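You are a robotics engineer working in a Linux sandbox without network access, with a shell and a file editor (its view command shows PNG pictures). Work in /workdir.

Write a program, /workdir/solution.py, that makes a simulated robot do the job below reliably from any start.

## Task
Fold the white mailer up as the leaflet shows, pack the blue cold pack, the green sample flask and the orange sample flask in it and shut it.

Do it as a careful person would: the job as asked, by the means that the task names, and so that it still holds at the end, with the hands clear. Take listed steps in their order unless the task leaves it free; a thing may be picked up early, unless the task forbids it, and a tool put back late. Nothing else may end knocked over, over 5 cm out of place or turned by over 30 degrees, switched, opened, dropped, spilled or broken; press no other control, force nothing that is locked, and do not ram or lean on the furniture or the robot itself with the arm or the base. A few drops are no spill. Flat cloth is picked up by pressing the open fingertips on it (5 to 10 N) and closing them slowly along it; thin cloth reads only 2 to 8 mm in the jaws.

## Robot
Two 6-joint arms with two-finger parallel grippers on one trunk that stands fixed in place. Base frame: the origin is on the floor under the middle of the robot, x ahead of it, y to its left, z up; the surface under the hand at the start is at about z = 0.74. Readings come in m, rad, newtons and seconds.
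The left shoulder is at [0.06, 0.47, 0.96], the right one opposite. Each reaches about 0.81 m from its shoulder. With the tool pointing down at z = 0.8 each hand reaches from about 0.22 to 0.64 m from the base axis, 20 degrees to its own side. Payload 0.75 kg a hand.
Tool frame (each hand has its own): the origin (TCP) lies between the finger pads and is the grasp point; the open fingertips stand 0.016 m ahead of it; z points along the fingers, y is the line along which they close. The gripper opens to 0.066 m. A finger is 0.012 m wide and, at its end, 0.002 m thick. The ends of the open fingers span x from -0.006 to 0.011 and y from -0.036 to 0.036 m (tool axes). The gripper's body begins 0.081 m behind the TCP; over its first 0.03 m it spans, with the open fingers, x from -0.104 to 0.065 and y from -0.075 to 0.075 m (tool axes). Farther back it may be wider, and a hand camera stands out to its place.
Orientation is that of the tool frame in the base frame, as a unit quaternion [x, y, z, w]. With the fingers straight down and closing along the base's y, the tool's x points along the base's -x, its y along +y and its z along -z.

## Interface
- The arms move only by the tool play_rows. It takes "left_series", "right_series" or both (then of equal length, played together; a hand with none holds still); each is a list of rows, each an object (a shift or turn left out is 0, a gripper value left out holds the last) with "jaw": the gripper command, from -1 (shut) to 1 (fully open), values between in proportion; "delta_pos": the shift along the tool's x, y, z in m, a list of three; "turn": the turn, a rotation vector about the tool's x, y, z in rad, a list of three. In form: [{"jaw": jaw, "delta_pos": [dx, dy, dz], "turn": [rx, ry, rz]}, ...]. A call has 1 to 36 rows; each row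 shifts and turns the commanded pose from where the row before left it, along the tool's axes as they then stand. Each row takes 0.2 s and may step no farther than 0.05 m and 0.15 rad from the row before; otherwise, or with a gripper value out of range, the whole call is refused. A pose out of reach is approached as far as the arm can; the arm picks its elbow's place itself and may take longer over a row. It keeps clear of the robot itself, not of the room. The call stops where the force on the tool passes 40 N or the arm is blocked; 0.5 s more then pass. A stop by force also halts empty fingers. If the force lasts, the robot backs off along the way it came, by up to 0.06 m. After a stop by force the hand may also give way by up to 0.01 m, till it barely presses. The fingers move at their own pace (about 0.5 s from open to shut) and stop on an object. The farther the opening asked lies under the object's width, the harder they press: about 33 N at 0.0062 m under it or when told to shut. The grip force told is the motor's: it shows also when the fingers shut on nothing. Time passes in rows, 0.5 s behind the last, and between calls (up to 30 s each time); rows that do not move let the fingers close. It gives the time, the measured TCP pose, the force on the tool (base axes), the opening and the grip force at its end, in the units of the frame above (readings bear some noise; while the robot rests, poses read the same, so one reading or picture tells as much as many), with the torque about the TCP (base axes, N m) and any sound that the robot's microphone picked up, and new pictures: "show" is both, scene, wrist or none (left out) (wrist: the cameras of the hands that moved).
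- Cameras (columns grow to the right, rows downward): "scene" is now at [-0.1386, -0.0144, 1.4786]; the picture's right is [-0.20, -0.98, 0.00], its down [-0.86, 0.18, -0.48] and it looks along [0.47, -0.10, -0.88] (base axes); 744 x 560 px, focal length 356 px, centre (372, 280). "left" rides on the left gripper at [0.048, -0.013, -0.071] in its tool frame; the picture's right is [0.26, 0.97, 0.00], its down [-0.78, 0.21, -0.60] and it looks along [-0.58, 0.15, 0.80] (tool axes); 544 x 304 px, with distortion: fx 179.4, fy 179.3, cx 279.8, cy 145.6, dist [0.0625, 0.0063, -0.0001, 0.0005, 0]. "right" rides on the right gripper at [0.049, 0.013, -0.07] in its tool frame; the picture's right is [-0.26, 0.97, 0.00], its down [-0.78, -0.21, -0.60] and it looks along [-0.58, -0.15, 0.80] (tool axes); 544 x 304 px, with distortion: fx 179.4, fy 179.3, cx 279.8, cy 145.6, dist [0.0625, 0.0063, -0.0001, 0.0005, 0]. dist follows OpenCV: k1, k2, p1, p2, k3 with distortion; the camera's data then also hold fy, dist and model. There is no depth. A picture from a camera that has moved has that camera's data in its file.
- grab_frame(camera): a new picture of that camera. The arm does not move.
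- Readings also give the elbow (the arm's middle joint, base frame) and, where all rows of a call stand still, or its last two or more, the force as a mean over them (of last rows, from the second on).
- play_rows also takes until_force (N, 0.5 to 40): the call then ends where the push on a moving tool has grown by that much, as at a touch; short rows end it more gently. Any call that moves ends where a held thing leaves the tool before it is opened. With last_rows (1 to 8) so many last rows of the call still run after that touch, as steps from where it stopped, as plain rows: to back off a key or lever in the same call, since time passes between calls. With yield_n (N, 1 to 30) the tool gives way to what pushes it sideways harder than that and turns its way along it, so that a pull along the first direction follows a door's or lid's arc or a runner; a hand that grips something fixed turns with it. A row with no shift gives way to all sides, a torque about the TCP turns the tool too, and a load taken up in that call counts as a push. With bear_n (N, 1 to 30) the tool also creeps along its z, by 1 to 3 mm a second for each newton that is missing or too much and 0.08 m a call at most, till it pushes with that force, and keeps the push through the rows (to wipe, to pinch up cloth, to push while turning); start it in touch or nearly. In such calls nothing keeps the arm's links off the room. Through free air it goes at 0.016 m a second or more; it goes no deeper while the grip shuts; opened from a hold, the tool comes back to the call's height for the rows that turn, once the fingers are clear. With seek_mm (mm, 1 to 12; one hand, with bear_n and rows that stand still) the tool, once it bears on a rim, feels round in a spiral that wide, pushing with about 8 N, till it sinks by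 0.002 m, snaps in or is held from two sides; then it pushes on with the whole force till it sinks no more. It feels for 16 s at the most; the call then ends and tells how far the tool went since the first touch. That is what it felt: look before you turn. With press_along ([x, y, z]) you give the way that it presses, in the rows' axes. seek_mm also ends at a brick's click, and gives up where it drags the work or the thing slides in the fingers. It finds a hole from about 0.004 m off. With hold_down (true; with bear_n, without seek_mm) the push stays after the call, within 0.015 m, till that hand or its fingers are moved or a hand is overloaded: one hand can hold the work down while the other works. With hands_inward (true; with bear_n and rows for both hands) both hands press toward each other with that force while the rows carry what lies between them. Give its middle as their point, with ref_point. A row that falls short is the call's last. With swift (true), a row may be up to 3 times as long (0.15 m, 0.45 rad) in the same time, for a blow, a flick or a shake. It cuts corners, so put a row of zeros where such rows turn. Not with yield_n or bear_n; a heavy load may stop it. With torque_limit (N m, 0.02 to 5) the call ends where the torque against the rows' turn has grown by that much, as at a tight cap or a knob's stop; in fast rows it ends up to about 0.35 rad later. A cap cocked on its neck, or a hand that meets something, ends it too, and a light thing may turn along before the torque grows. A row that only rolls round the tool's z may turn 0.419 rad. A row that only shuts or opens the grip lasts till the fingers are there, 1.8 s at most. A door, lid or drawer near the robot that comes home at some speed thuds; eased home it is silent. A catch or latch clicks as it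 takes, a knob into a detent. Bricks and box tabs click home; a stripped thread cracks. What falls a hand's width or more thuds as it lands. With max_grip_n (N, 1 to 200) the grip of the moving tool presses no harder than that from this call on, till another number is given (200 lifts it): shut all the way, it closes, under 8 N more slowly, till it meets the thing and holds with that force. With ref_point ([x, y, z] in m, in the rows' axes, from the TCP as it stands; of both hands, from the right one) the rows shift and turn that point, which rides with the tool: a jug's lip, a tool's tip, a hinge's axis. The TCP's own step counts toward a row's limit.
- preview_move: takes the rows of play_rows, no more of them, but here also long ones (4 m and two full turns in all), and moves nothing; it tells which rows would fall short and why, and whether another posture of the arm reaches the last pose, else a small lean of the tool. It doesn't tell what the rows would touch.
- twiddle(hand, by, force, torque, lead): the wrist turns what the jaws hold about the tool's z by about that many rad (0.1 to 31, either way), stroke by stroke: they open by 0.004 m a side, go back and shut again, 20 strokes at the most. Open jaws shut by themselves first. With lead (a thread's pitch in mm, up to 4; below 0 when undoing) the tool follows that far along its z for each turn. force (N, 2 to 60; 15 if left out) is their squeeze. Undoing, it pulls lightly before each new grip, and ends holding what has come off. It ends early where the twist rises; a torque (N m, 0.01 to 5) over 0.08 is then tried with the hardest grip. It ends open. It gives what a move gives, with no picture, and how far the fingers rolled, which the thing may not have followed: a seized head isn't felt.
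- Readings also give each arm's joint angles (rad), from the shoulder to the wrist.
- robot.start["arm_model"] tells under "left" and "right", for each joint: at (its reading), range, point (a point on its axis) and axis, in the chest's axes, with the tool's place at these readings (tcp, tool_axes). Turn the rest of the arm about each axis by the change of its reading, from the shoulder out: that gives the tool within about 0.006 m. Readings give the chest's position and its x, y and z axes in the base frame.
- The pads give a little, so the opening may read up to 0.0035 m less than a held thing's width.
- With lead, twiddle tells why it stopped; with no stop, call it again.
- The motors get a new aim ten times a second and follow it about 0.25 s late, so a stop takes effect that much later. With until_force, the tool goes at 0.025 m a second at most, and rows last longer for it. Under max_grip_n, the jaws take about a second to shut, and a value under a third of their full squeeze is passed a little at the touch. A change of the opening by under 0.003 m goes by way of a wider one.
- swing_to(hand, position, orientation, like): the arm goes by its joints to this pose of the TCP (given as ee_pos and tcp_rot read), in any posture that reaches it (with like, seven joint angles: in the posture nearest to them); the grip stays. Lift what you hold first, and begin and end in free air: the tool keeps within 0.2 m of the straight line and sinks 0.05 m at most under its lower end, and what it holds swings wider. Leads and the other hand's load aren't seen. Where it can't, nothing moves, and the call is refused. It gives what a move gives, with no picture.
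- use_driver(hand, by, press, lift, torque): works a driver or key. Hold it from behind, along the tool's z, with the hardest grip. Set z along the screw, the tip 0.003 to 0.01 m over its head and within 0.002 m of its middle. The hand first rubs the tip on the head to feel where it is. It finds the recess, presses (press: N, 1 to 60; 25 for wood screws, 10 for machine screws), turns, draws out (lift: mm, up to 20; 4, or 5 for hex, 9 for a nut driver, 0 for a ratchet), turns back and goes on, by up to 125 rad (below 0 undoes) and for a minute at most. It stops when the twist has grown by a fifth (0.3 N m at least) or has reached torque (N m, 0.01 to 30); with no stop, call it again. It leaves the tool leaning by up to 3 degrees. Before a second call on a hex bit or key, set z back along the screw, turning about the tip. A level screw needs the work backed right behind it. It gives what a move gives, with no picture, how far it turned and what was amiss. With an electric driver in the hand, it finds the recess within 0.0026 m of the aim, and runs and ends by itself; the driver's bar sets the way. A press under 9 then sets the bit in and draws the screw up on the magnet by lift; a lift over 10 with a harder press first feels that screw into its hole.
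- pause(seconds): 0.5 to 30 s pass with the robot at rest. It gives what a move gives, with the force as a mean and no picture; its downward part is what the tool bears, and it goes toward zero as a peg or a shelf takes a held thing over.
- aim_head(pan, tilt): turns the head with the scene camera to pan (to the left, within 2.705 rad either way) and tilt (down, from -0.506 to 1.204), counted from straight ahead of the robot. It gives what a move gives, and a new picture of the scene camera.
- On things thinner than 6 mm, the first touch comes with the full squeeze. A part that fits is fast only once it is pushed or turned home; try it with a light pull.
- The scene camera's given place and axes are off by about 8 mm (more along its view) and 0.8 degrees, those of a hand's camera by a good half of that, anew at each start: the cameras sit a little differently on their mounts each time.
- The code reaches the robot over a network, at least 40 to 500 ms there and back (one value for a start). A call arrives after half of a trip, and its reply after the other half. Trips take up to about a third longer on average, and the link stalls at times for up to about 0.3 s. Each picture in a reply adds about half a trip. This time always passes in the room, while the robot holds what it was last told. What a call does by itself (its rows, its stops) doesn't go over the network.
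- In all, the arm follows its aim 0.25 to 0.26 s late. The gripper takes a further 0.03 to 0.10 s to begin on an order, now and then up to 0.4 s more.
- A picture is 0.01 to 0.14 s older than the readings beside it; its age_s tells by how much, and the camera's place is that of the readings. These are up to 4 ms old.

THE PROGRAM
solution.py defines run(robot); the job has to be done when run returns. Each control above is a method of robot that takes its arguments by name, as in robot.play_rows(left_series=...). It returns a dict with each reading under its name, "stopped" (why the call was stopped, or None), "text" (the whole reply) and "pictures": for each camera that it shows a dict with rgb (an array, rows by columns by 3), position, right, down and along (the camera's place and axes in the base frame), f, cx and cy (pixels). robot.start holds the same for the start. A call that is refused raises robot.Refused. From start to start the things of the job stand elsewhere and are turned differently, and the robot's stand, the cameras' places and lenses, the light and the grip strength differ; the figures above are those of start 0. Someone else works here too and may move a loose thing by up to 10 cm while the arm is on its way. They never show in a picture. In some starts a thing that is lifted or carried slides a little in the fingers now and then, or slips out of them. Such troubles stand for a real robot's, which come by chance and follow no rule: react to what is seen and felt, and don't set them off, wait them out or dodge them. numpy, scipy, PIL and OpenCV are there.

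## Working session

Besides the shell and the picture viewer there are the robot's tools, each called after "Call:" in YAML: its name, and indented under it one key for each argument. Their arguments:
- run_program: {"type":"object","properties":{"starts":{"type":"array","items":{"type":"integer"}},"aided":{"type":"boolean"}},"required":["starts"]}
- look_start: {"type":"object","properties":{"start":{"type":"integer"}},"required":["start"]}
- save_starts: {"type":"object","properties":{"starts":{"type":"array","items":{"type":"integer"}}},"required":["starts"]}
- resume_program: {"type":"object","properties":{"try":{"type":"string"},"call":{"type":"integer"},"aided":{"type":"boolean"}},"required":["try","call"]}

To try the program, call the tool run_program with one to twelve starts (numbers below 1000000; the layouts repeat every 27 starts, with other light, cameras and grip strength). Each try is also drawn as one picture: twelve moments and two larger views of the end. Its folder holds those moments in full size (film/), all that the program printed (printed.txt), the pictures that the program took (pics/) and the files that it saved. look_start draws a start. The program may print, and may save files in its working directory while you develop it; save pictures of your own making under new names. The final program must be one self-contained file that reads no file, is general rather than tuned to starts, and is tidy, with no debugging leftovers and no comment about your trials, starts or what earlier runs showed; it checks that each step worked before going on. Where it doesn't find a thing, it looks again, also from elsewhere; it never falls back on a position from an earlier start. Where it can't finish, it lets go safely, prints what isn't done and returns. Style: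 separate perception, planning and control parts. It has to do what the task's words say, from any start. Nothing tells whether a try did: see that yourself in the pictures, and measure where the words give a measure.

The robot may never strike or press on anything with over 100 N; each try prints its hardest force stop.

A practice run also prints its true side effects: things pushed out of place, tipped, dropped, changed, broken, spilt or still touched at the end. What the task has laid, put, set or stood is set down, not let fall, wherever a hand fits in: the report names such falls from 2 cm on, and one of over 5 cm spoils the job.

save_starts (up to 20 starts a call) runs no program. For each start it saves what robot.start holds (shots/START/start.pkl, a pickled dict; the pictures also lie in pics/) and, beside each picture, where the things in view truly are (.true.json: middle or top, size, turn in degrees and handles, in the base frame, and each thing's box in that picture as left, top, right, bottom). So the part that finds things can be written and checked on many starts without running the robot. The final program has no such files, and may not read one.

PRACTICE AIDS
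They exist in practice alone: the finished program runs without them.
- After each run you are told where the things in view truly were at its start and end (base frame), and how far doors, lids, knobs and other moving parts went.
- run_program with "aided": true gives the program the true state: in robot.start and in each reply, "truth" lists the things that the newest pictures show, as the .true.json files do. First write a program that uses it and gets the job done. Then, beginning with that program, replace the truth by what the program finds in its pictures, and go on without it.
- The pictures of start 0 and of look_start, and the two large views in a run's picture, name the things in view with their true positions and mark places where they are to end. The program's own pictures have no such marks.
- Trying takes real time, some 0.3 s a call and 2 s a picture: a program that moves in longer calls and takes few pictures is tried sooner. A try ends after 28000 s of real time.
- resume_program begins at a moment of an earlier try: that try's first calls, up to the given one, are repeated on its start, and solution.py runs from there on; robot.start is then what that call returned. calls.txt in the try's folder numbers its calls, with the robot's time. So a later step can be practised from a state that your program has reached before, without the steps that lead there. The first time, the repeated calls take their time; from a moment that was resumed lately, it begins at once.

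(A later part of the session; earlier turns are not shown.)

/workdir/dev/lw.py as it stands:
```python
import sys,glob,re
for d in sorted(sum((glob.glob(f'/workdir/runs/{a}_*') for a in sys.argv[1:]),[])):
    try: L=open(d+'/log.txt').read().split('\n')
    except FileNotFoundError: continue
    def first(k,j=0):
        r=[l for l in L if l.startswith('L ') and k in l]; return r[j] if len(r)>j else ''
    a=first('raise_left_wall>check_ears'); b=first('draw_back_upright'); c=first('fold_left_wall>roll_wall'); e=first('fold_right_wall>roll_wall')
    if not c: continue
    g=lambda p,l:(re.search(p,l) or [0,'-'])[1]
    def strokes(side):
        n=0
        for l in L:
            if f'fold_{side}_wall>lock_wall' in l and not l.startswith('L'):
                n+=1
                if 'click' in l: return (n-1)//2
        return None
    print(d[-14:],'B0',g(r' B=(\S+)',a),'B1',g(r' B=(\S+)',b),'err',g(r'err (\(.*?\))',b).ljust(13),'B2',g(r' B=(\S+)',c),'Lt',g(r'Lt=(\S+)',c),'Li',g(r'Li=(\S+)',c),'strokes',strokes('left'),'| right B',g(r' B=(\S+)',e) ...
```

```bash
cd /workdir; for d in runs/123_*; do echo == $d; grep -E "^T" $d/log.txt | cut -c1-200; done; sed -i "s/first('fold_left_wall>raise_left_wall (',1)/first('draw_back_upright')/" dev/lw.py; python3 dev/lw.py 123
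```

```text
== runs/123_start2022
== runs/123_start2023
T #402 TROUBLE fold_wings>crease_wing: the left wing has slipped off the finger
T #459 TROUBLE shut>tuck_flap: the lid catches on the box
== runs/123_start2024
== runs/123_start2025
== runs/123_start2026
== runs/123_start2027
== runs/123_start2028
== runs/123_start2029
== runs/123_start2030
== runs/123_start2031
== runs/123_start2032
== runs/123_start2041
/123_start2022 B0 76/77 B1 87/88 err (-0 -1 0.0)   B2 86/87 Lt 98 Li 54 strokes 2 | right B 84/85 Rt - Ri 64 strokes 3
/123_start2023 B0 76/76 B1 85/87 err (1 0 -0.1)    B2 84/86 Lt 97 Li 61 strokes 3 | right B 84/86 Rt - Ri 62 strokes 3
/123_start2024 B0 76/77 B1 90/90 err (-1 -2 -1.2)  B2 90/90 Lt - Li 59 strokes 3 | right B 85/85 Rt 94 Ri 68 strokes 3
/123_start2025 B0 78/78 B1 88/90 err (2 -1 -0.8)   B2 88/89 Lt 98 Li 57 strokes 3 | right B 87/88 Rt - Ri 62 strokes 3
/123_start2026 B0 77/78 B1 87/88 err (2 -2 -0.7)   B2 86/88 Lt 98 Li 53 strokes 3 | right B 84/85 Rt 96 Ri 64 strokes 3
/123_start2027 B0 77/78 B1 89/90 err (1 -0 -0.4)   B2 89/90 Lt 96 Li 56 strokes 3 | right B 86/87 Rt 95 Ri 64 strokes 3
/123_start2028 B0 77/78 B1 86/88 err (2 0 -0.3)    B2 86/87 Lt 98 Li 56 strokes 2 | right B 85/86 Rt - Ri 62 strokes 2
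/123_start2029 B0 77/77 B1 88/89 err (1 -2 -0.3)   B2 88/89 Lt 94 Li 60 strokes 3 | right B 86/87 Rt 95 Ri 63 strokes 3
/123_start2030 B0 77/78 B1 89/90 err (2 -1 -0.7)   B2 88/90 Lt 98 Li 55 strokes 2 | right B 85/86 Rt 95 Ri 63 strokes 3
/123_start2031 B0 78/78 B1 88/89 err (2 1 -0.2)    B2 87/89 Lt 98 Li 58 strokes 3 | right B 86/86 Rt 95 Ri 65 strokes 3
/123_start2032 B0 78/79 B1 86/86 err (1 -0 -0.4)   B2 85/86 Lt 98 Li 56 strokes 3 | right B 86/86 Rt 95 Ri 61 strokes 3
/123_start2041 B0 78/79 B1 88/89 err (3 -2 -0.8)   B2 87/88 Lt 98 Li 55 strokes 3 | right B 85/nan Rt 96 Ri 63 strokes 3
```

```bash
cd /workdir && ls src dev tmp | head -100 && wc -l src/*.py && ls runs | tail -5
```

```text
dev:
design.py
dragmap.py
dry.py
exp_lib.py
fingfit.py
flatfit.py
h2.py
harness.py
hd.sh
items.py
kin.py
l.sh
layouts.pkl
lib.py
lib0.py
lw.py
mis.py
mk.sh
mont.py
off.py
pan.py
relook.py
seg.sh
sheet.py
shots.py
steps.py
tank.py
w.sh

src:
0_head.py
1_model.py
2a_percept.py
2b_track.py
3_kin.py
4_ctrl.py
5_plan.py
6_job.py

tmp:
D.pkl
a.png
b.png
blank.png
br.py
c132.png
c316.png
d1.py
dbg.py
dm2.py
dry
dry0
dry1
dry10
dry11
dry12
dry13
dry14
dry15
dry16
dry17
dry18
dry19
dry2
dry20
dry21
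dry22
dry23
dry24
dry25
dry26
dry3
dry4
dry5
dry6
dry7
dry8
dry9
dry_0.txt
dry_1.txt
dry_10.txt
dry_11.txt
dry_12.txt
dry_13.txt
dry_14.txt
dry_15.txt
dry_16.txt
dry_17.txt
dry_18.txt
dry_19.txt
dry_2.txt
dry_20.txt
dry_21.txt
dry_22.txt
dry_23.txt
dry_24.txt
dry_25.txt
dry_26.txt
dry_3.txt
   118 src/0_head.py
   171 src/1_model.py
   205 src/2a_percept.py
   228 src/2b_track.py
    99 src/3_kin.py
   268 src/4_ctrl.py
   429 src/5_plan.py
   866 src/6_job.py
  2384 total
123_start2029
123_start2030
123_start2031
123_start2032
123_start2041
```

```bash
cd /workdir && cat src/6_job.py
```

```text
# ----------------------------------------------------------------------------------------
# The job
# ----------------------------------------------------------------------------------------

FRONT_WALL = "the upright front wall"
FINISHED_WALL = {"outer": 90, "top": 89, "inner": 90, "front ear": 90, "back ear": 90}


def of_side(side, values):
    return {f"{side} {crease}": value for crease, value in values.items()}


class Bench:
    """What is known of the table, and the skills that all steps of the job share."""

    def __init__(self, robot):
        self.rig = Rig(robot)
        self.arms = self.rig.arms
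        self.left, self.right = self.arms["left"], self.arms["right"]
        self.mailer = self.last_seen = self.tracker = self.clutter = None
        self.palettes = {}

    @property
    def place(self):
        return self.mailer.place

    def bodies(self):
        return self.left.parts() + self.right.parts()

    def expect(self, folds=(), place=None):
        self.mailer = self.mailer.with_folds(dict(folds)).at(self.place if place is None else place)

    def look(self, doubts=(), slack=6):
        """Find the mailer's place and the folds in doubt. It may also be as it was last seen, or lie farther off."""
        doubts, view, bodies = dict(doubts), self.rig.view("scene"), self.bodies()

        def fit(guess, slack, widening=1):
            spreads = {"place": slack, **{crease: widening * doubt for crease, doubt in doubts.items()}}
            seen, misfit = self.tracker.locate(view, bodies, guess, spreads)
            return misfit, guess.with_folds({crease: seen.folds[crease] for crease in doubts}).at(seen.place)

        first, others = fit(self.mailer, slack), []
        if first[0] > 0.006:
            others.append(fit(self.last_seen.at(self.place), slack))
        if min(misfit for misfit, _ in (first, *others)) > 0.03:
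            rough = fit(fit(self.mailer, 45, 1.5)[1], 15, 1.5)[1]
            others.append(fit(rough, 6))
        if min(misfit for misfit, _ in (first, *others)) > 0.045:
            sprung = self.mailer.with_folds({crease: self.mailer.folds[crease] / 2 for crease in doubts})
            roughs = self.tracker.search(view, bodies, (self.mailer, sprung))
            others += [fit(fit(rough, 15, 1.5)[1], 6) for rough in roughs]
        misfit, seen = min([first, *(other for other in others if other[0] < first[0] / 2)], key=lambda fit: fit[0])
        require(misfit < 0.2, "the mailer does not look as it should")
        self.mailer = self.last_seen = seen

    def space(self, arm, jaw):
        return Space(arm, self.right if arm is self.left else self.left, self.mailer, jaw)

    def travel(self, arm, pose, jaw=None, within=None):
        """Bring a hand to a pose through free air."""
        for q in self.space(arm, max(arm.width, jaw or 0)).route(pose):
            arm.swing(q, jaw)
        arm.wait()
        self.rig.move(within)

    def rest(self, *arms):
        for arm in arms:
            if np.linalg.norm(gap(arm.goal, REST[arm.hand])) > 0.02:
                self.travel(arm, REST[arm.hand], OPEN)

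    def views(self, arms):
        """Views of the table by camera: from the head, and then from elsewhere with the given free hands."""
        yield "scene", self.rig.view("scene")
        self.rest(*arms)
        yield "scene", self.rig.view("scene")
        for arm in arms:
            for pose in LOOKOUTS[arm.hand]:
                if self.space(arm, OPEN).room(pose) > Space.WANTED:
                    self.travel(arm, pose, OPEN)
                    yield arm.hand, self.rig.view(arm.hand)
            self.rest(arm)

    def find(self, item):
        """Where an item lies on the table."""
        for camera, view in self.views([arm for arm in self.arms.values() if not arm.holds]):
            place = spot_item(view, self.palettes[camera], item)
            if place is not None:
                return place
        raise Trouble(f"{item.name} is not to be seen")

    def confirm(self, arm, item, place, pose, tries):
        """Look at an item from a pose close to it. Gives its place or None, and whether it is as expected.

        If this camera has not found it in the tries before either, the other cameras' word is taken.
        """
        self.travel(arm, pose, OPEN)
        near = spot_item(self.rig.view(arm.hand), self.palettes[arm.hand], item)
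        near = place if near is None and tries > 1 else near
        return near, near is not None and np.linalg.norm((near - place)[:2]) < 0.02

    def pinch(self, arm, what, thinnest=1.0, thickest=5.0, force=FULL_GRIP):
        arm.wait(2, SHUT)
        self.rig.act(max_grip_n=force)
        arm.holds = what
        self.check_grip(arm, thinnest, thickest)

    def check_grip(self, arm, thinnest=1.0, thickest=5.0):
        require(thinnest < arm.width < thickest, f"the {arm.hand} hand has no proper hold of {arm.holds}")

    def let_go(self, arm, back=0.06):
        """Ease off, open the jaws a little and draw the fingers back."""
        arm.bear(NONE).wait(1, min(arm.width + 25, OPEN)).withdraw(back)
        arm.holds, arm.pushing_point = None, TIP
        self.rig.act(max_grip_n=FULL_GRIP)

    def stand_clear(self, *arms):
        """Have some hands let go, whatever state they are in, and bring them to rest; those with a hold go last."""
        for arm in self.arms.values():
            arm.drop_rows()
        groups = [arm for arm in arms if not arm.holds], [arm for arm in arms if arm.holds]
        for step, arm in [job for group in groups for job in itertools.product((self.let_go, self.rest), group)]:
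            for _ in range(2):
                try:
                    step(arm)
                    break
                except Trouble:
                    arm.drop_rows()


class Job(Bench):
    """The steps of the job. Each takes the holds that it needs, so that it can be begun afresh."""

    def __init__(self, robot):
        super().__init__(robot)
        self.loose, self.handled = [], []

    def steps(self):
        return [("find the flat mailer", self.survey),
                ("make room for the folding", self.make_room),
                ("take hold of the blank", self.take_handle),
                ("fold up the back wall", self.fold_back),
                ("fold up the front wall", self.fold_front),
                ("fold the left wall over its ears", self.fold_left_wall),
                ("fold the right wall over its ears", self.fold_right_wall),
                *((f"pack {item.name}", lambda item=item: self.pack(item)) for item in ITEMS),
                ("fold the lid's wings", self.fold_wings),
                ("tuck the flap in and shut the lid", self.shut)]

    def attempt(self, step):
        """Do a step, beginning afresh after trouble. Returns the last trouble if it never worked."""
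        for tries in range(5):
            try:
                if tries and self.tracker:
                    self.look({crease: 20 for crease in self.loose}, slack=15)
                return step()
            except (Trouble, ArithmeticError, ValueError, cv2.error) as trouble:
                complaint = trouble
                propping = tries < 3 and self.right.holds == FRONT_WALL and 1 < self.right.width < 5
                self.stand_clear(*([self.left] if propping else self.arms.values()))
        return complaint

    def run(self):
        steps = self.steps()
        for index, (_, step) in enumerate(steps):
            complaint = self.attempt(step)
            if complaint:
                print(f"Stopped, since {complaint}. Not done:", "; ".join(name for name, _ in steps[index:]))
                return
        print("The mailer is folded, packed and shut.")

    def survey(self):
        """Find the flat blank, and true up the arms and the scene camera against it."""
        rig, self.mailer, self.tracker = self.rig, None, None
        self.rest(self.left, self.right)
        sightings = (spot_blank(view) for _, view in self.views([self.right]))
        place = next((place for place, match in sightings if match > 0.45), None)
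        require(place is not None, "the flat mailer is not to be seen")
        self.rest(self.right)
        view = rig.view("scene")
        survey = Survey({hand: arm.chain for hand, arm in self.arms.items()}, rig.mounts, view.pose, place)
        survey.add("scene", None, *sight_on_blank(view, place, (6, 4, 3, 2, 2))[:2])
        for arm in self.arms.values():
            sights = []
            for pose in SURVEY_POSES[arm.hand]:
                self.travel(arm, pose)
                view = rig.view(arm.hand)
                view.pose, knowledge, count = sight_on_blank(view, survey.place, (25, 25, 16, 16, 10, 6, 4, 3, 3))
                if count > 70:
                    sights.append((count, Palette(view, Mailer(survey.place))))
                    survey.add(arm.hand, arm.q, view.pose, knowledge)
            require(len(sights) > 2, f"the {arm.hand} hand's camera does not find the flat mailer")
            self.palettes[arm.hand] = max(sights, key=lambda sight: sight[0])[1]
            self.rest(arm)
        rig.scene_pose, self.mailer = survey.scene_pose, Mailer(survey.place)
        view = rig.view("scene")
        self.palettes["scene"] = Palette(view, self.mailer)
        tracker = Tracker(view, self.bodies(), self.palettes["scene"], self.mailer)
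        seen, misfit = tracker.locate(view, self.bodies(), self.mailer, {})
        require(misfit < 0.05 and close_to(seen.place, self.place, 5, 2), "the flat mailer has been moved")
        self.tracker, self.last_seen = tracker, self.mailer
        self.clutter = Clutter(view, self.palettes["scene"], self.mailer)

    def drag(self, item, to, enough, place=None):
        """Draw an item along the table under two fingertips till enough(place) holds. Returns its place."""
        for tries in range(6):
            place = self.find(item) if place is None else place
            if enough(place):
                return place
            for arm in sorted(self.arms.values(), key=lambda arm: np.linalg.norm(place[:2] - arm.chain.shoulder[:2])):
                poses = self.space(arm, DRAG_JAW).drag(place[:2], np.array(to), self.clutter)
                if poses:
                    break
            require(poses, f"{item.name} lies out of reach")
            self.rest(self.right if arm is self.left else self.left)
            near, as_expected = self.confirm(arm, item, place, spying(poses[0], DRAG_SPYING), tries)
            if as_expected:
                self.draw_item(arm, shifted(poses[0], (near - place) * [1, 1, 0]), poses[1])
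            place = None if as_expected else near
            self.rest(arm)
        raise Trouble(f"{item.name} would not be drawn aside")

    def draw_item(self, arm, first, last):
        """Set the fingertips down on an item and draw it along, unless they sink past where its top should be."""
        arm.wait(1, DRAG_JAW).line(shifted(first, 8 * MM * Z))
        self.rig.move(within=4)
        self.rig.press(arm.line(first, 0.04).bear(-4 * Z), 8)
        if arm.pose[2, 3] > first[2, 3] - 10 * MM:
            arm.line(last, 0.08)
        arm.bear(NONE).withdraw(0.07)
        self.rig.act()

    def make_room(self):
        for item in ITEMS:
            self.drag(item, PARKING[item], lambda place: np.linalg.norm(place[:2] - PARKING[item]) < 0.015
                      or not in_the_way(item, place, self.mailer))

    def press_on(self, arm, press, force):
        touch = pressing(arm.chain.shoulder, self.place, 3, *press)
        if arm.push.any():
            arm.bear(NONE).shift(12 * MM * Z)
        arm.line(shifted(touch, 12 * MM * Z)).line(touch, 0.05)
        self.rig.press(arm.bear(-8 * Z, rows=2), force)

    def draw_along(self, to, presses):
        """Draw the mailer along the table under pressing fingertips. Those that slide on it are set down anew."""
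        presses = {self.arms[hand]: press for hand, press in presses.items()}
        self.look()
        above = 60 + self.mailer.folds["floor"]
        for arm, press in presses.items():
            self.travel(arm, pressing(arm.chain.shoulder, self.place, above, *press), press[2])
        self.look()
        for stroke in range(6):
            if any(np.linalg.norm(arm.tip - spot(self.place, *press[:2], 3)) > 0.018 for arm, press in presses.items()):
                for arm, press in presses.items():
                    self.press_on(arm, press, 11)
                self.expect({"floor": 0})
                aim = self.place
            if close_to(self.place, to, *((13, 3.5) if stroke < 5 else (30, 8))):
                return
            aim = aim + to - self.place
            for arm, press in presses.items():
                arm.line(pressing(arm.chain.shoulder, aim, 3, *press), rows=8)
            self.rig.act()
            self.expect(place=(self.place + 3 * np.array(to)) / 4)
            self.look(slack=15)
        raise Trouble("the mailer does not follow the fingers")

    def bring_blank(self):
        """Both hands draw the flat blank into place, and the right one holds it down there."""
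        self.draw_along(BACK_PLACE, ON_FLAT_BLANK)
        self.press_on(self.right, ON_FLAT_BLANK["right"], 17)
        self.right.holds = "the blank's floor"
        self.left.bear(NONE).shift(0.04 * Z)
        self.rig.act()
        self.look()

    def feel_table(self, pose, force):
        """Set the left hand's outer fingertip down on the table. Returns the height that it reads there."""
        left = self.left
        left.line(shifted(pose, 6 * MM * Z))
        self.rig.move(within=3)
        left.pushing_point = fingertip(1)
        self.rig.press(left.line(pose, 0.04).bear(-4 * Z), force, 2.5)
        return (carry(left.pose, fingertip(1))[2] - TABLE) / MM

    def bend_left_end(self):
        """Bend the blank's left end up by friction on its edge, while the right hand pushes the other way."""
        left, right, place = self.left, self.right, self.place
        inward, hold, beyond = axis(place, -Y), right.push, 0
        self.travel(left, at_left_end(place, 0, 6.5, 40), OPEN)
        floor = self.feel_table(at_left_end(place, 0, 6.5, 0), 9)
        left.line(at_left_end(place, 0, 0, floor), 0.015, push=left.push + 6 * inward)
        right.bear(hold - 5.5 * inward, rows=3)
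        self.rig.act()
        for start, end, force, lift in ((0, 12, 6.5, 1.5), (12, 32, 5.5, 3), (32, 48, 3, 3), (48, 58, 1, 2)):
            along = bent_end(place, start).pose("left inner")[:3, 1]
            beyond += np.clip(carry(left.pose - left.goal, fingertip(1)) @ along / MM, -6, 4)
            for fold in between(start, end, 3):
                push = bent_end(place, fold).pose("left inner")[:3, :3] @ [0, -force, lift]
                left.line(at_left_end(place, fold, beyond, floor), push=push)
            self.rig.act()
            if left.tip[2] > TABLE + 55 * MM:
                break
        left.line(at_left_end(place, fold, beyond + 15, floor), push=NONE, rows=2)
< truncated lines 307-537 >
...     arm.wait(4, SHUT)
        rig.act(max_grip_n=5)
        for ease in (4, 4, 4, 6, 3, 4):
            if rig.clicks > 1:
                break
            if arm.width > 10.5 and squeezes:
                # The tabs have stuck on the floor short of their slots: lift them a little.
                arm.wait(1, SHUT).shift(stroke, speed=0.02)
                rig.act(max_grip_n=squeezes.pop(0))
                arm.wait(1, SHUT)
            else:
                arm.wait(2, 18).shift(stroke, speed=0.04)
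                rig.act()
                arm.wait(4, SHUT)
            arm.shift(-stroke, speed=0.015)
            rig.act(max_grip_n=ease)
        arm.wait(2, 45).shift(0.09 * Z)
        rig.act(max_grip_n=FULL_GRIP)
        self.expect(of_side(side, FINISHED_WALL))
        self.check_wall(side)
        for v in (88.5, 86, 83.5):
            ridge = over(self.place, -5, sign * v, 77, 180)
            arm.line(shifted(ridge, 23 * MM * Z), jaw=SHUT).line(shifted(ridge, 9 * MM * Z), 0.05)
            rig.move(within=2)
            rig.press(arm.line(ridge, 0.03), 24)
            arm.bear(NONE).shift(0.03 * Z)
        rig.act()
        self.check_wall(side)
        require(rig.clicks, f"the {side} wall's tabs have not clicked home")

    def check_wall(self, side):
        self.look(of_side(side, {"outer": 12, "top": 12, "inner": 12}))
        require(self.mailer.folds[f"{side} outer"] > 78, f"the {side} wall has sprung back")
        self.expect(of_side(side, FINISHED_WALL))

    def fold_left_wall(self):
        self.take_front()
        self.loose = ["front", "back", *of_side("left", FINISHED_WALL)]
        self.lean_front(0)
        self.rig.act()
        if self.is_rolled("left"):
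            self.slide_by_front(LEFT_WALL_PLACE)
        else:
            self.raise_left_wall()
        self.lean_front(4)
        self.rig.act()
        self.roll_wall("left")
        self.lock_wall("left")

    def lean_front(self, degrees):
        """Queue the right hand's move to hold the front wall leaning out by so much, and the mailer down."""
        right, crease = self.right, axis(self.place, Y)
        lean = -np.degrees(gap(front_grip(self.place, 92, lean=20), right.goal)[3:] @ crease)
        right.line(about(spot(self.place, -59, 0, 1.5), crease, lean - degrees) @ right.goal, push=-8 * Z, rows=3)

    def raise_left_wall(self):
        """Fold the ears in and raise the wall; the front wall leans out meanwhile to lift its ear clear."""
        left = self.left
        if self.mailer.folds["left outer"] < 30:
            self.slide_by_front(FRONT_PLACE)
            self.fold_ears("left")
            self.travel(left, *wall_strokes(self.place, 1, WALL_APPROACH)[0][0])
            self.check_ears("left")
            raising = wall_strokes(self.place, 1, WALL_APPROACH[1:] + WALL_RAISING + WALL_RAISED["left"])
        else:
            raising = wall_strokes(self.place, 1, WALL_RAISING[1:] + WALL_RAISED["left"])
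            self.travel(left, *raising[0][0])
        self.lean_front(11)
        self.rig.follow(left, raising)
        self.lean_front(0)
        self.rig.act()
        self.expect(of_side("left", {"outer": 68, "top": 4, "inner": 22}))
        self.look(of_side("left", {"outer": 12, "top": 6, "inner": 15}))
        require(self.mailer.folds["left outer"] > 50, "the left wall did not rise")
        self.slide_by_front(LEFT_WALL_PLACE, left)
        self.draw_back_upright()

    def draw_back_upright(self):
        """Draw the back wall upright. While it leans out, its ear stands too high for a wall to roll over it."""
        for further in (0, 4, 10):
            self.rig.follow(self.left, back_righting(self.place, further))
            self.expect({"back": 87})
            self.look({"back": 5, "left outer": 12})
            if self.mailer.folds["back"] > 84.5:
                return

    def slide_by_front(self, to, *along):
        """Slide the mailer by its front wall, while the other hand may go along with it."""
        right, push = self.right, self.right.push
        for _ in range(2):
            if close_to(self.place, to, 20, 6):
                return
            motion = moved(self.place, to)
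            right.bear(0.4 * push)
            for arm in (right, *along):
                arm.wait(1 - len(arm.rows)).line(motion @ arm.goal, 0.06)
            right.bear(push)
            self.rig.act()
            self.check_grip(right)
            self.expect(place=to)
            self.look(slack=12)

    def take_wall(self, side):
        """Grip a finished side wall from above."""
        arm = self.arms[side]
        if arm.holds != f"the {side} wall":
            self.travel(arm, wall_grip(self.place, SIDES[side], 105), 40)
            self.look()
            arm.line(wall_grip(self.place, SIDES[side], 95)).line(wall_grip(self.place, SIDES[side]), 0.08)
            self.rig.move(within=3)
            self.pinch(arm, f"the {side} wall", 5, 14, force=20)

    def slide_by_wall(self, side, to, push=NONE):
        arm, grip = self.arms[side], wall_grip(to, SIDES[side])
        arm.shift(3 * MM * Z, push=NONE).line(shifted(grip, 3 * MM * Z), 0.09).line(grip, push=push)
        self.rig.act()
        self.check_grip(arm, 5, 14)
        self.expect(place=to)
        self.look(slack=10)
        require(close_to(self.place, to, 20, 8), "the box has slipped in the fingers")

    def fold_right_wall(self):
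        left, right = self.left, self.right
        self.take_wall("left")
        self.loose = list(of_side("right", FINISHED_WALL))
        if right.holds:
            self.let_go(right)
            self.travel(right, shifted(right.goal, 0.03 * Z - 0.1 * Y))
        if self.is_rolled("right"):
            self.slide_by_wall("left", RIGHT_WALL_PLACE, -5 * Z)
        else:
            self.raise_right_wall()
        self.roll_wall("right")
        self.lock_wall("right")
        self.expect({"front": 84, "back": 86.5})
        self.let_go(left, 0.07)
        self.rest(left)

    def raise_right_wall(self):
        """Fold the ears in and raise the wall; the left hand tips the box to let the fingers under it."""
        left, right = self.left, self.right
        if self.mailer.folds["right outer"] < 30:
            self.slide_by_wall("left", RIGHT_EARS_PLACE, -5 * Z)
            self.fold_ears("right")
            self.travel(right, *wall_strokes(RIGHT_WALL_PLACE, -1, WALL_APPROACH)[0][0])
            self.slide_by_wall("left", RIGHT_WALL_PLACE)
            self.check_ears("right")
            level = left.goal
            left.line(about(spot(RIGHT_WALL_PLACE, 0, 95, 0), axis(RIGHT_WALL_PLACE, X), -8) @ level, rows=3)
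            self.rig.act()
            self.rig.follow(right, wall_strokes(self.place, -1, WALL_APPROACH[1:]), 0.1)
            left.line(level, push=-5 * Z, rows=4)
            raising = wall_strokes(self.place, -1, WALL_RAISING + WALL_RAISED["right"])
        else:
            self.slide_by_wall("left", RIGHT_WALL_PLACE, -5 * Z)
            raising = wall_strokes(self.place, -1, WALL_RAISING[1:] + WALL_RAISED["right"])
            self.travel(right, *raising[0][0])
        self.rig.follow(right, raising)
        self.expect(of_side("right", {"outer": 82, "top": 3, "inner": 3}))
        self.look(of_side("right", {"outer": 12, "top": 12, "inner": 12}))
        require(self.mailer.folds["right outer"] > 60, "the right wall did not rise")

    def bring_box(self, to):
        self.look()
        if not close_to(self.place, to, 20, 8):
            self.take_wall("right")
            self.slide_by_wall("right", to)
            self.let_go(self.right, 0.08)

    def pack(self, item):
        box_place, v, base = BERTHS[item]
        self.loose = ["lid"]
        self.bring_box(box_place)
        if item in self.handled and self.is_packed(item):
            return
        self.pick_up(item)
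        try:
            self.set_in(item, v, base)
        except Trouble:
            self.put_down(item)
            raise
        require(self.is_packed(item), f"{item.name} is not in the box")

    def pick_up(self, item):
        right, near = self.right, None
        for tries in range(4):
            place = self.drag(item, PICKING[item], lambda place: self.space(right, OPEN).grasp(place) is not None, near)
            heading = self.space(right, OPEN).grasp(place)
            above = spying(hand_pose([*place[:2], TABLE + item.height], heading), GRASP_SPYING)
            near, as_expected = self.confirm(right, item, place, above, tries)
            if as_expected:
                break
        require(as_expected, f"{item.name} is not where it seemed to be")
        grip = hand_pose([*near[:2], TABLE + 5 * MM], heading + wrap(near[2] - heading, 180))
        right.line(shifted(grip, 23 * MM * Z))
        self.rig.move(within=2)
        right.line(grip, 0.06)
        self.rig.act()
        self.handled.append(item)
        self.pinch(right, item, item.width / MM - 6, item.width / MM + 4, force=15)

    def set_in(self, item, v, base):
        """Carry the held item low to the box, lift it over the wall and lower it till it lies."""
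        right, width = self.right, item.width / MM
        self.look()
        beside = np.copysign(165, carry(inverse(self.mailer.pose()), right.tip)[1])
        right.shift(0.036 * Z, speed=0.05)
        self.travel(right, over(self.place, -12, beside, 42, 180))
        self.check_grip(right, width - 6, width + 4)
        self.look()
        right.line(over(self.place, -12, beside, 104, 180), 0.1).line(over(self.place, -2, v, 104, 180), 0.1)
        self.rig.move(within=2)
        self.check_grip(right, width - 6, width + 4)
        self.rig.lower(right, over(self.place, 1, v, base + 3, 180))
        self.check_grip(right, width - 6, width + 4)
        require(right.tip[2] < TABLE + 50 * MM, f"{item.name} does not go into the box")
        right.wait(2, width + 6).line(over(self.place, 1, v, 110, 180), 0.1)
        right.holds = None
        self.rig.act(max_grip_n=FULL_GRIP)

    def put_down(self, item):
        """Lay an item that is still in the fingers back on the table."""
        right = self.right
        right.drop_rows()
        if right.width > item.width / MM / 2:
            down = hand_pose([*PICKING[item], TABLE + 4 * MM], 130)
            self.travel(right, shifted(down, 0.06 * Z))
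            self.rig.lower(right, down)

    def is_packed(self, item):
        self.travel(self.right, over(self.place, -5, 20, 125, 180), OPEN)
        return shows_in_box(self.rig.view("right"), self.palettes["right"], item, self.mailer)

    def fold_wings(self):
        """Each wing is creased while the other hand holds the lid."""
        self.loose = ["lid", "left wing", "right wing"]
        self.bring_box(LID_PLACE)
        for arm, other in itertools.permutations(self.arms.values()):
            if self.mailer.folds[f"{arm.hand} wing"] < 80:
                self.take_lid(other)
                if arm.holds:
                    self.let_go(arm, 0.09)
                self.crease_wing(arm)
        for arm in self.arms.values():
            if arm.holds:
                self.let_go(arm, 0.09)

    def take_lid(self, arm):
        grip = lid_grip(self.mailer, arm.hand)
        self.travel(arm, shifted(grip, -0.085 * grip[:3, 2]), 50)
        self.look({"lid": 4})
        self.rig.follow(arm, [[(lid_grip(self.mailer, arm.hand), 50)]], 0.1)
        self.pinch(arm, "the lid", 1, 10)

    def crease_wing(self, arm):
        """Sweep a wing round and pinch it flat against the lid, from where it springs back to a right angle."""
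        sign, wing = SIDES[arm.hand], f"{arm.hand} wing"
        self.travel(arm, shifted(beside_lid(self.mailer, sign, *WING_SWEEP[0][0]), 0.02 * Z), SHUT)
        self.look({"lid": 3})
        self.rig.follow(arm, wing_strokes(self.mailer, sign, WING_SWEEP))
        self.rig.follow(arm, wing_strokes(self.mailer, sign, WING_CREASE), 0.04)
        require(4.5 < arm.width < 12, f"the {wing} has slipped off the finger")
        self.rig.follow(arm, wing_strokes(self.mailer, sign, WING_RELEASE), 0.06)
        self.expect({wing: 94})
        arm.shift(0.04 * sign * Y)
        self.rig.move()
        self.look({"lid": 3, wing: 12})
        require(self.mailer.folds[wing] > 80, f"the {wing} has sprung back")

    def shut(self):
        left, right = self.left, self.right
        self.loose = ["lid", "flap"]
        if self.mailer.folds["lid"] < 62:
            self.tuck_flap()
        else:
            self.travel(right, shifted(tucking(self.mailer)[1][0][0][0], 0.04 * Z), OPEN)
        self.expect({"lid": 91, "flap": 88, "left wing": 92, "right wing": 92})
        self.rig.follow(right, tucking(self.mailer)[1], 0.06, rows=2)
        for force in (12, 19, 26):
            self.rig.press(right, force)
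            home = right.tip[2] < TABLE + 85 * MM
            if home:
                break
        right.bear(NONE).shift(0.06 * Z, speed=0.03)
        self.rig.act()
        self.rest(left, right)
        self.look({"lid": 15, "flap": 15})
        require(home and self.mailer.folds["lid"] > 84, "the lid does not go home")

    def tuck_flap(self):
        """Swing the lid down with its flap inside the front wall, while the left hand holds the box."""
        left, right = self.left, self.right
        self.travel(left, on_left_wall(self.place, 110), OPEN)
        self.look({"lid": 4, "flap": 6})
        left.line(on_left_wall(self.place, 86), 0.05)
        self.rig.move(within=2)
        self.rig.press(left.line(on_left_wall(self.place, 77), 0.03).bear(-8 * Z), 18)
        if self.mailer.folds["flap"] < 45:
            self.crease_flap()
        strokes = tucking(self.mailer)[0]
        self.travel(right, shifted(strokes[0][0][0], 0.03 * Z), OPEN)
        for stroke in strokes:
            self.rig.follow(right, [stroke], 0.06, rows=2)
            require(right.miss() < 20 * MM, "the lid catches on the box")
        left.bear(NONE).shift(0.05 * Z + 0.04 * Y)

    def crease_flap(self):
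        right, mailer = self.right, self.mailer
        first = mailer.folds["flap"]
        self.travel(right, shifted(flap_grip(mailer, first), axis(self.place, -0.13 * Y)), 50)
        self.rig.follow(right, [[(flap_grip(mailer, first), 50)]], 0.15)
        self.pinch(right, "the flap")
        for start, end in itertools.pairwise(np.linspace(first, 112, 4)):
            for fold in between(start, end, 4):
                force = np.interp(fold, (0, 20, 110), (0, 1.2, 3))
                right.line(flap_grip(mailer, fold), push=force * axis(self.place, X))
            self.rig.act()
        for fold in between(112, 58, 4):
            right.line(flap_grip(mailer, fold), push=NONE)
        self.rig.act()
        self.check_grip(right)
        right.wait(1, 30).line(flap_grip(mailer, 58, 85))
        right.holds = None
        self.rig.act()
        self.expect({"flap": 58})
        self.look({"lid": 3, "flap": 5})


def run(robot):
    Job(robot).run()
```

```bash
cd /workdir && sed -n 305,540p src/6_job.py
```

```text
                break
        left.line(at_left_end(place, fold, beyond + 15, floor), push=NONE, rows=2)
        right.bear(hold)
        self.rig.act()
        self.expect({"left inner": 12})
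        self.look({"left inner": 10}, slack=10)
        require(self.end_rise() > 7, "the blank's end has slipped off the finger")

    def end_rise(self):
        return sum(self.mailer.folds[crease] for crease in HANDLE_FOLDS)

    def take_handle(self):
        """Get a finger under the blank's left end and pinch it."""
        left = self.left
        if left.holds == "the blank's end":
            return
        self.loose += HANDLE_FOLDS
        if self.end_rise() > 7:
            if self.place[2] > 9:
                self.draw_along(BACK_PLACE, ON_BOTH_ENDS)
                self.stand_clear(left, self.right)
                self.look()
            self.travel(left, under_left_end(self.place, 265, 50, 28), OPEN)
        else:
            self.expect(dict.fromkeys(HANDLE_FOLDS, 0))
            self.bring_blank()
            self.bend_left_end()
        place, inward = self.place, axis(self.place, -Y)
        floor = self.feel_table(under_left_end(place, 257, 0, 28), 8)
        for pose, push in ((under_left_end(place, 246, floor, 28), left.push + 3 * inward),
                           (under_left_end(place, 243, 12, 36), 2 * inward), (handle_grip(place, 42), inward)):
            left.line(pose, 0.04, push=push)
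            self.rig.act()
        left.pushing_point = TIP
        require(left.miss() < 10 * MM, "the finger did not get under the blank's end")
        self.pinch(left.wait(1, 33).bear(NONE), "the blank's end")
        self.expect({**HANDLE_FOLDS, "floor": 0})
        if self.right.holds:
            self.let_go(self.right, 0.08)
        left.line(handle_grip(place))

    def slide_by_handle(self, to):
        self.left.line(shifted(handle_grip(to), 4 * MM * Z), 0.08, push=NONE).line(handle_grip(to))
        self.rig.act()
        self.check_grip(self.left)
        self.expect(place=to)
        self.look(dict.fromkeys(HANDLE_FOLDS, 10), slack=10)
        require(close_to(self.place, to, 25, 9), "the blank has slipped in the fingers")

    def get_under_flat_lid(self):
        """Tip the flat blank by its handle, to get the right hand's fingers under the lid."""
        left, right = self.left, self.right
        self.take_handle()
        self.slide_by_handle(BACK_PLACE)
        self.travel(right, shifted(under_lid(self.place, 15, 110), 0.04 * Z), SHUT)
        left.line(tipped(BACK_PLACE, -134, -16) @ handle_grip(BACK_PLACE), 0.08)
        self.rig.act()
        self.check_grip(left, 1, 9)
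        right.line(under_lid(self.place, 15, 60)).line(under_lid(self.place, 15))
        self.rig.move()
        left.line(tipped(BACK_PLACE, -134, -5) @ handle_grip(BACK_PLACE), 0.06)
        self.rig.act()
        self.let_go(left, 0.045)
        self.expect({"left outer": 0, "left top": 3, "left inner": 22, "back": 12})

    def get_under_raised_lid(self):
        """Bring the right hand's fingers under the lid from the side. Returns the fold at which they meet it."""
        fold = np.clip(self.mailer.folds["back"] - 9, 15, 85)
        self.travel(self.right, under_lid(self.place, fold, 110), SHUT)
        self.right.line(under_lid(self.place, fold))
        self.rig.move()
        return fold

    def crease_back(self):
        """Bend the back crease with the floor pressed down. The fingers stay under the lid, lest the blank tip back."""
        left, right, flat = self.left, self.right, self.mailer.folds["back"] < 18
        if flat:
            self.get_under_flat_lid()
        else:
            self.draw_along(BACK_PLACE, ON_BOTH_ENDS)
            self.let_go(left)
        self.loose = [*HANDLE_FOLDS, "floor", "back", "lid"]
        self.travel(left, on_floor(self.place, 55), OPEN)
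        self.rig.press(left.line(on_floor(self.place, 3), 0.05).bear(-8 * Z, rows=2), 17)
        left.holds = "the blank's floor"
        if not flat:
            self.let_go(right)
        self.look({"back": 6, "left inner": 12}, slack=10)
        fold = 15 if flat else self.get_under_raised_lid()
        self.expect({"back": 40})
        self.rig.follow(right, lid_sweep(self.place, fold, 94) + lid_sweep(self.place, 94, 34, 1), 0.15)
        left.bear(NONE).shift(0.05 * Z + 0.03 * Y)
        left.holds = None
        self.rig.act()
        self.look({"back": 10, "lid": 4}, slack=10)
        require(self.mailer.folds["back"] > 28, "the back crease has not been bent")

    def fold_back(self):
        left, right = self.left, self.right
        unsteady = self.mailer.folds["back"] < 55 or self.mailer.folds["floor"] > 8
        if unsteady:
            self.crease_back()
        self.take_handle()
        if unsteady:
            right.line(under_lid(BACK_PLACE, 30), rows=3)
        self.slide_by_handle(BACK_PLACE)
        fold = 30 if unsteady else self.get_under_raised_lid()
        left.line(handle_grip(BACK_PLACE), 0.08, push=-5 * Z)
        self.rig.act()
        self.rig.follow(right, lid_sweep(self.place, fold, 100), 0.15)
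        self.expect({"back": 93, "lid": 7})
        held = self.mailer
        self.look({"back": 12, "lid": 8}, slack=10)
        if not close_to(self.place, held.place, 30, 3):
            # The blank's right end hangs on the finger, and only seems to be turned.
            self.mailer = held
        self.overbend_back()
        self.expect({"back": 90, "lid": -5, "left back ear": -30, "right back ear": -30})
        self.look({"back": 10, "lid": 4, "left back ear": 8, "right back ear": 8}, slack=12)
        require(self.mailer.folds["back"] > 84.5, "the back wall does not stay up")

    def overbend_back(self):
        """Press the back wall far down over the floor, since its crease springs back by a third."""
        right, place = self.right, self.place
        self.rig.follow(right, [[(on_back_wall(place, fold), SHUT) for fold in (115, 128, 142)]], 0.15)
        for _ in range(10):
            more = np.clip(0.85 * (25 - right.force[2]), -12, 16) * right.goal[:3, 2]
            right.bear(right.push + more, rows=2).wait(2)
            self.rig.act()
            if right.tip[2] < TABLE + 25 * MM:
                break
        right.bear(NONE, rows=2)
        self.rig.follow(right, [[(on_back_wall(place, fold), SHUT) for fold in (128, 110, 90, 75)]], 0.15)

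    def fold_front(self):
        left, right = self.left, self.right
        if self.mailer.folds["front"] > 25:
            return self.take_front()
        self.take_handle()
        self.travel(right, over(self.place, 40, -240, 190, 60), OPEN)
        self.slide_by_handle(FRONT_PLACE)
        place = self.place
        above, *way_in = way_to_front(place)
        self.travel(right, over(place, -80, -170, 200, 90, 20), OPEN)
        left.line(tipped(FRONT_PLACE, 59, 25) @ handle_grip(FRONT_PLACE), 0.08)
        self.rig.follow(right, [[(above, OPEN)]], 0.15)
        self.check_grip(left)
        self.rig.follow(right, [[(pose, OPEN) for pose in way_in]], 0.15)
        self.loose = [*HANDLE_FOLDS, "back", "front"]
        self.pinch(right.wait(1, 33), "the front panel")
        for start, end in itertools.pairwise([(30, 25), (45, 18), (65, 10), (92, 0)]):
            for fold, tip in between(start, end, 4):
                right.line(front_grip(place, fold, tip))
                left.line(tipped(FRONT_PLACE, 59, tip) @ handle_grip(FRONT_PLACE))
                keep_in_step(left, right)
            self.rig.act()
        self.expect({"front": 90})
        left.bear(-4 * Z)
        self.rig.act()
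        right.wait(1, SHUT).line(front_grip(place, 92, lean=20), rows=6)
        self.rig.act(max_grip_n=4)
        self.pinch(right, "the front panel")
        self.let_go(left, 0.045)
        self.settle_front()

    def settle_front(self, slack=10):
        self.right.bear(-8 * Z, rows=2)
        self.rig.act()
        self.expect({"front": 90})
        self.look({"front": 5, "back": 6, "left inner": 15}, slack)
        self.check_grip(self.right)
        require(self.mailer.folds["front"] > 78, "the front wall does not stand")
        self.right.holds = FRONT_WALL

    def take_front(self):
        """Pinch the front wall, which has sprung back, and hold it upright again."""
        right = self.right
        if right.holds == FRONT_WALL:
            return
        if self.place[0] < FRONT_PLACE[0] - 0.025:
            self.draw_along((FRONT_PLACE[0], *self.place[1:]), ON_RIGHT_END)
            self.let_go(right)
        self.look({"front": 20})
        grip = sprung_front_grip(self.place, self.mailer.folds["front"])
        self.travel(right, shifted(grip, -0.06 * grip[:3, 2]), OPEN)
        self.rig.follow(right, [[(grip, OPEN)], [(grip, 24)]], 0.08, rows=2)
        right.line(shifted(grip, (front_grip(self.place, 92, lean=20) - grip)[2, 3] * Z), jaw=SHUT, rows=4)
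        self.pinch(right, "the front panel")
        self.settle_front(slack=20)

    def fold_ears(self, side):
        arm = self.arms[side]
        for stroke in EAR_STROKES[side]:
            start, strokes = ear_stroke(self.place, SIDES[side], *stroke)
            self.travel(arm, start, SHUT)
            self.rig.follow(arm, strokes)
            self.expect({f"{side} {'back' if stroke[0] > 0 else 'front'} ear": 75})

    def check_ears(self, side):
        ears = of_side(side, {"front ear": 25, "back ear": 25})
        self.look({**ears, "back": 6, f"{side} inner": 12})
        require(min(self.mailer.folds[ear] for ear in ears) > 40, f"a {side} ear is not folded in")

    def is_rolled(self, side):
        return self.mailer.folds[f"{side} top"] + self.mailer.folds[f"{side} inner"] > 75

    def roll_wall(self, side):
        """Roll a raised side wall over its ears and down. A finger that catches on its crease is lifted."""
        arm, sign = self.arms[side], SIDES[side]
        if self.is_rolled(side) and self.mailer.folds[f"{side} outer"] > 75:
            return self.travel(arm, *wall_strokes(self.place, sign, WALL_STRADDLING)[0][0])
        self.rig.clicks = 0
        if self.is_rolled(side):
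            rolling = wall_strokes(self.place, sign, WALL_ROLLING_AGAIN)
            self.travel(arm, *rolling[0][0])
        else:
            rolling = wall_strokes(self.place, sign, WALL_TIPPING[side] + WALL_ROLLING)
        for stroke in rolling + wall_strokes(self.place, sign, WALL_LOWERING):
            self.rig.follow(arm, [stroke], 0.06)
            for _ in range(4):
                if arm.goal[2, 3] > TABLE + 0.085 and arm.miss() > 10 * MM:
                    arm.shift(5 * MM * Z)
                    self.rig.act()
            require(arm.miss() < 18 * MM, f"the {side} wall does not roll over")
        self.expect(of_side(side, {"outer": 90, "top": 75, "inner": 85, "front ear": 90, "back ear": 90}))
        self.look({"back": 4})

    def lock_wall(self, side):
        """Squeeze a rolled wall shut and draw its inner panel down till the tabs click into the floor."""
        arm, sign, rig = self.arms[side], SIDES[side], self.rig
        rig.follow(arm, wall_strokes(self.place, sign, WALL_SEATING), 0.05)
        stroke, squeezes = 22 * MM * Z, [13, 17, 21, 25]
        arm.wait(4, SHUT)
        rig.act(max_grip_n=5)
        for ease in (4, 4, 4, 6, 3, 4):
            if rig.clicks > 1:
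```

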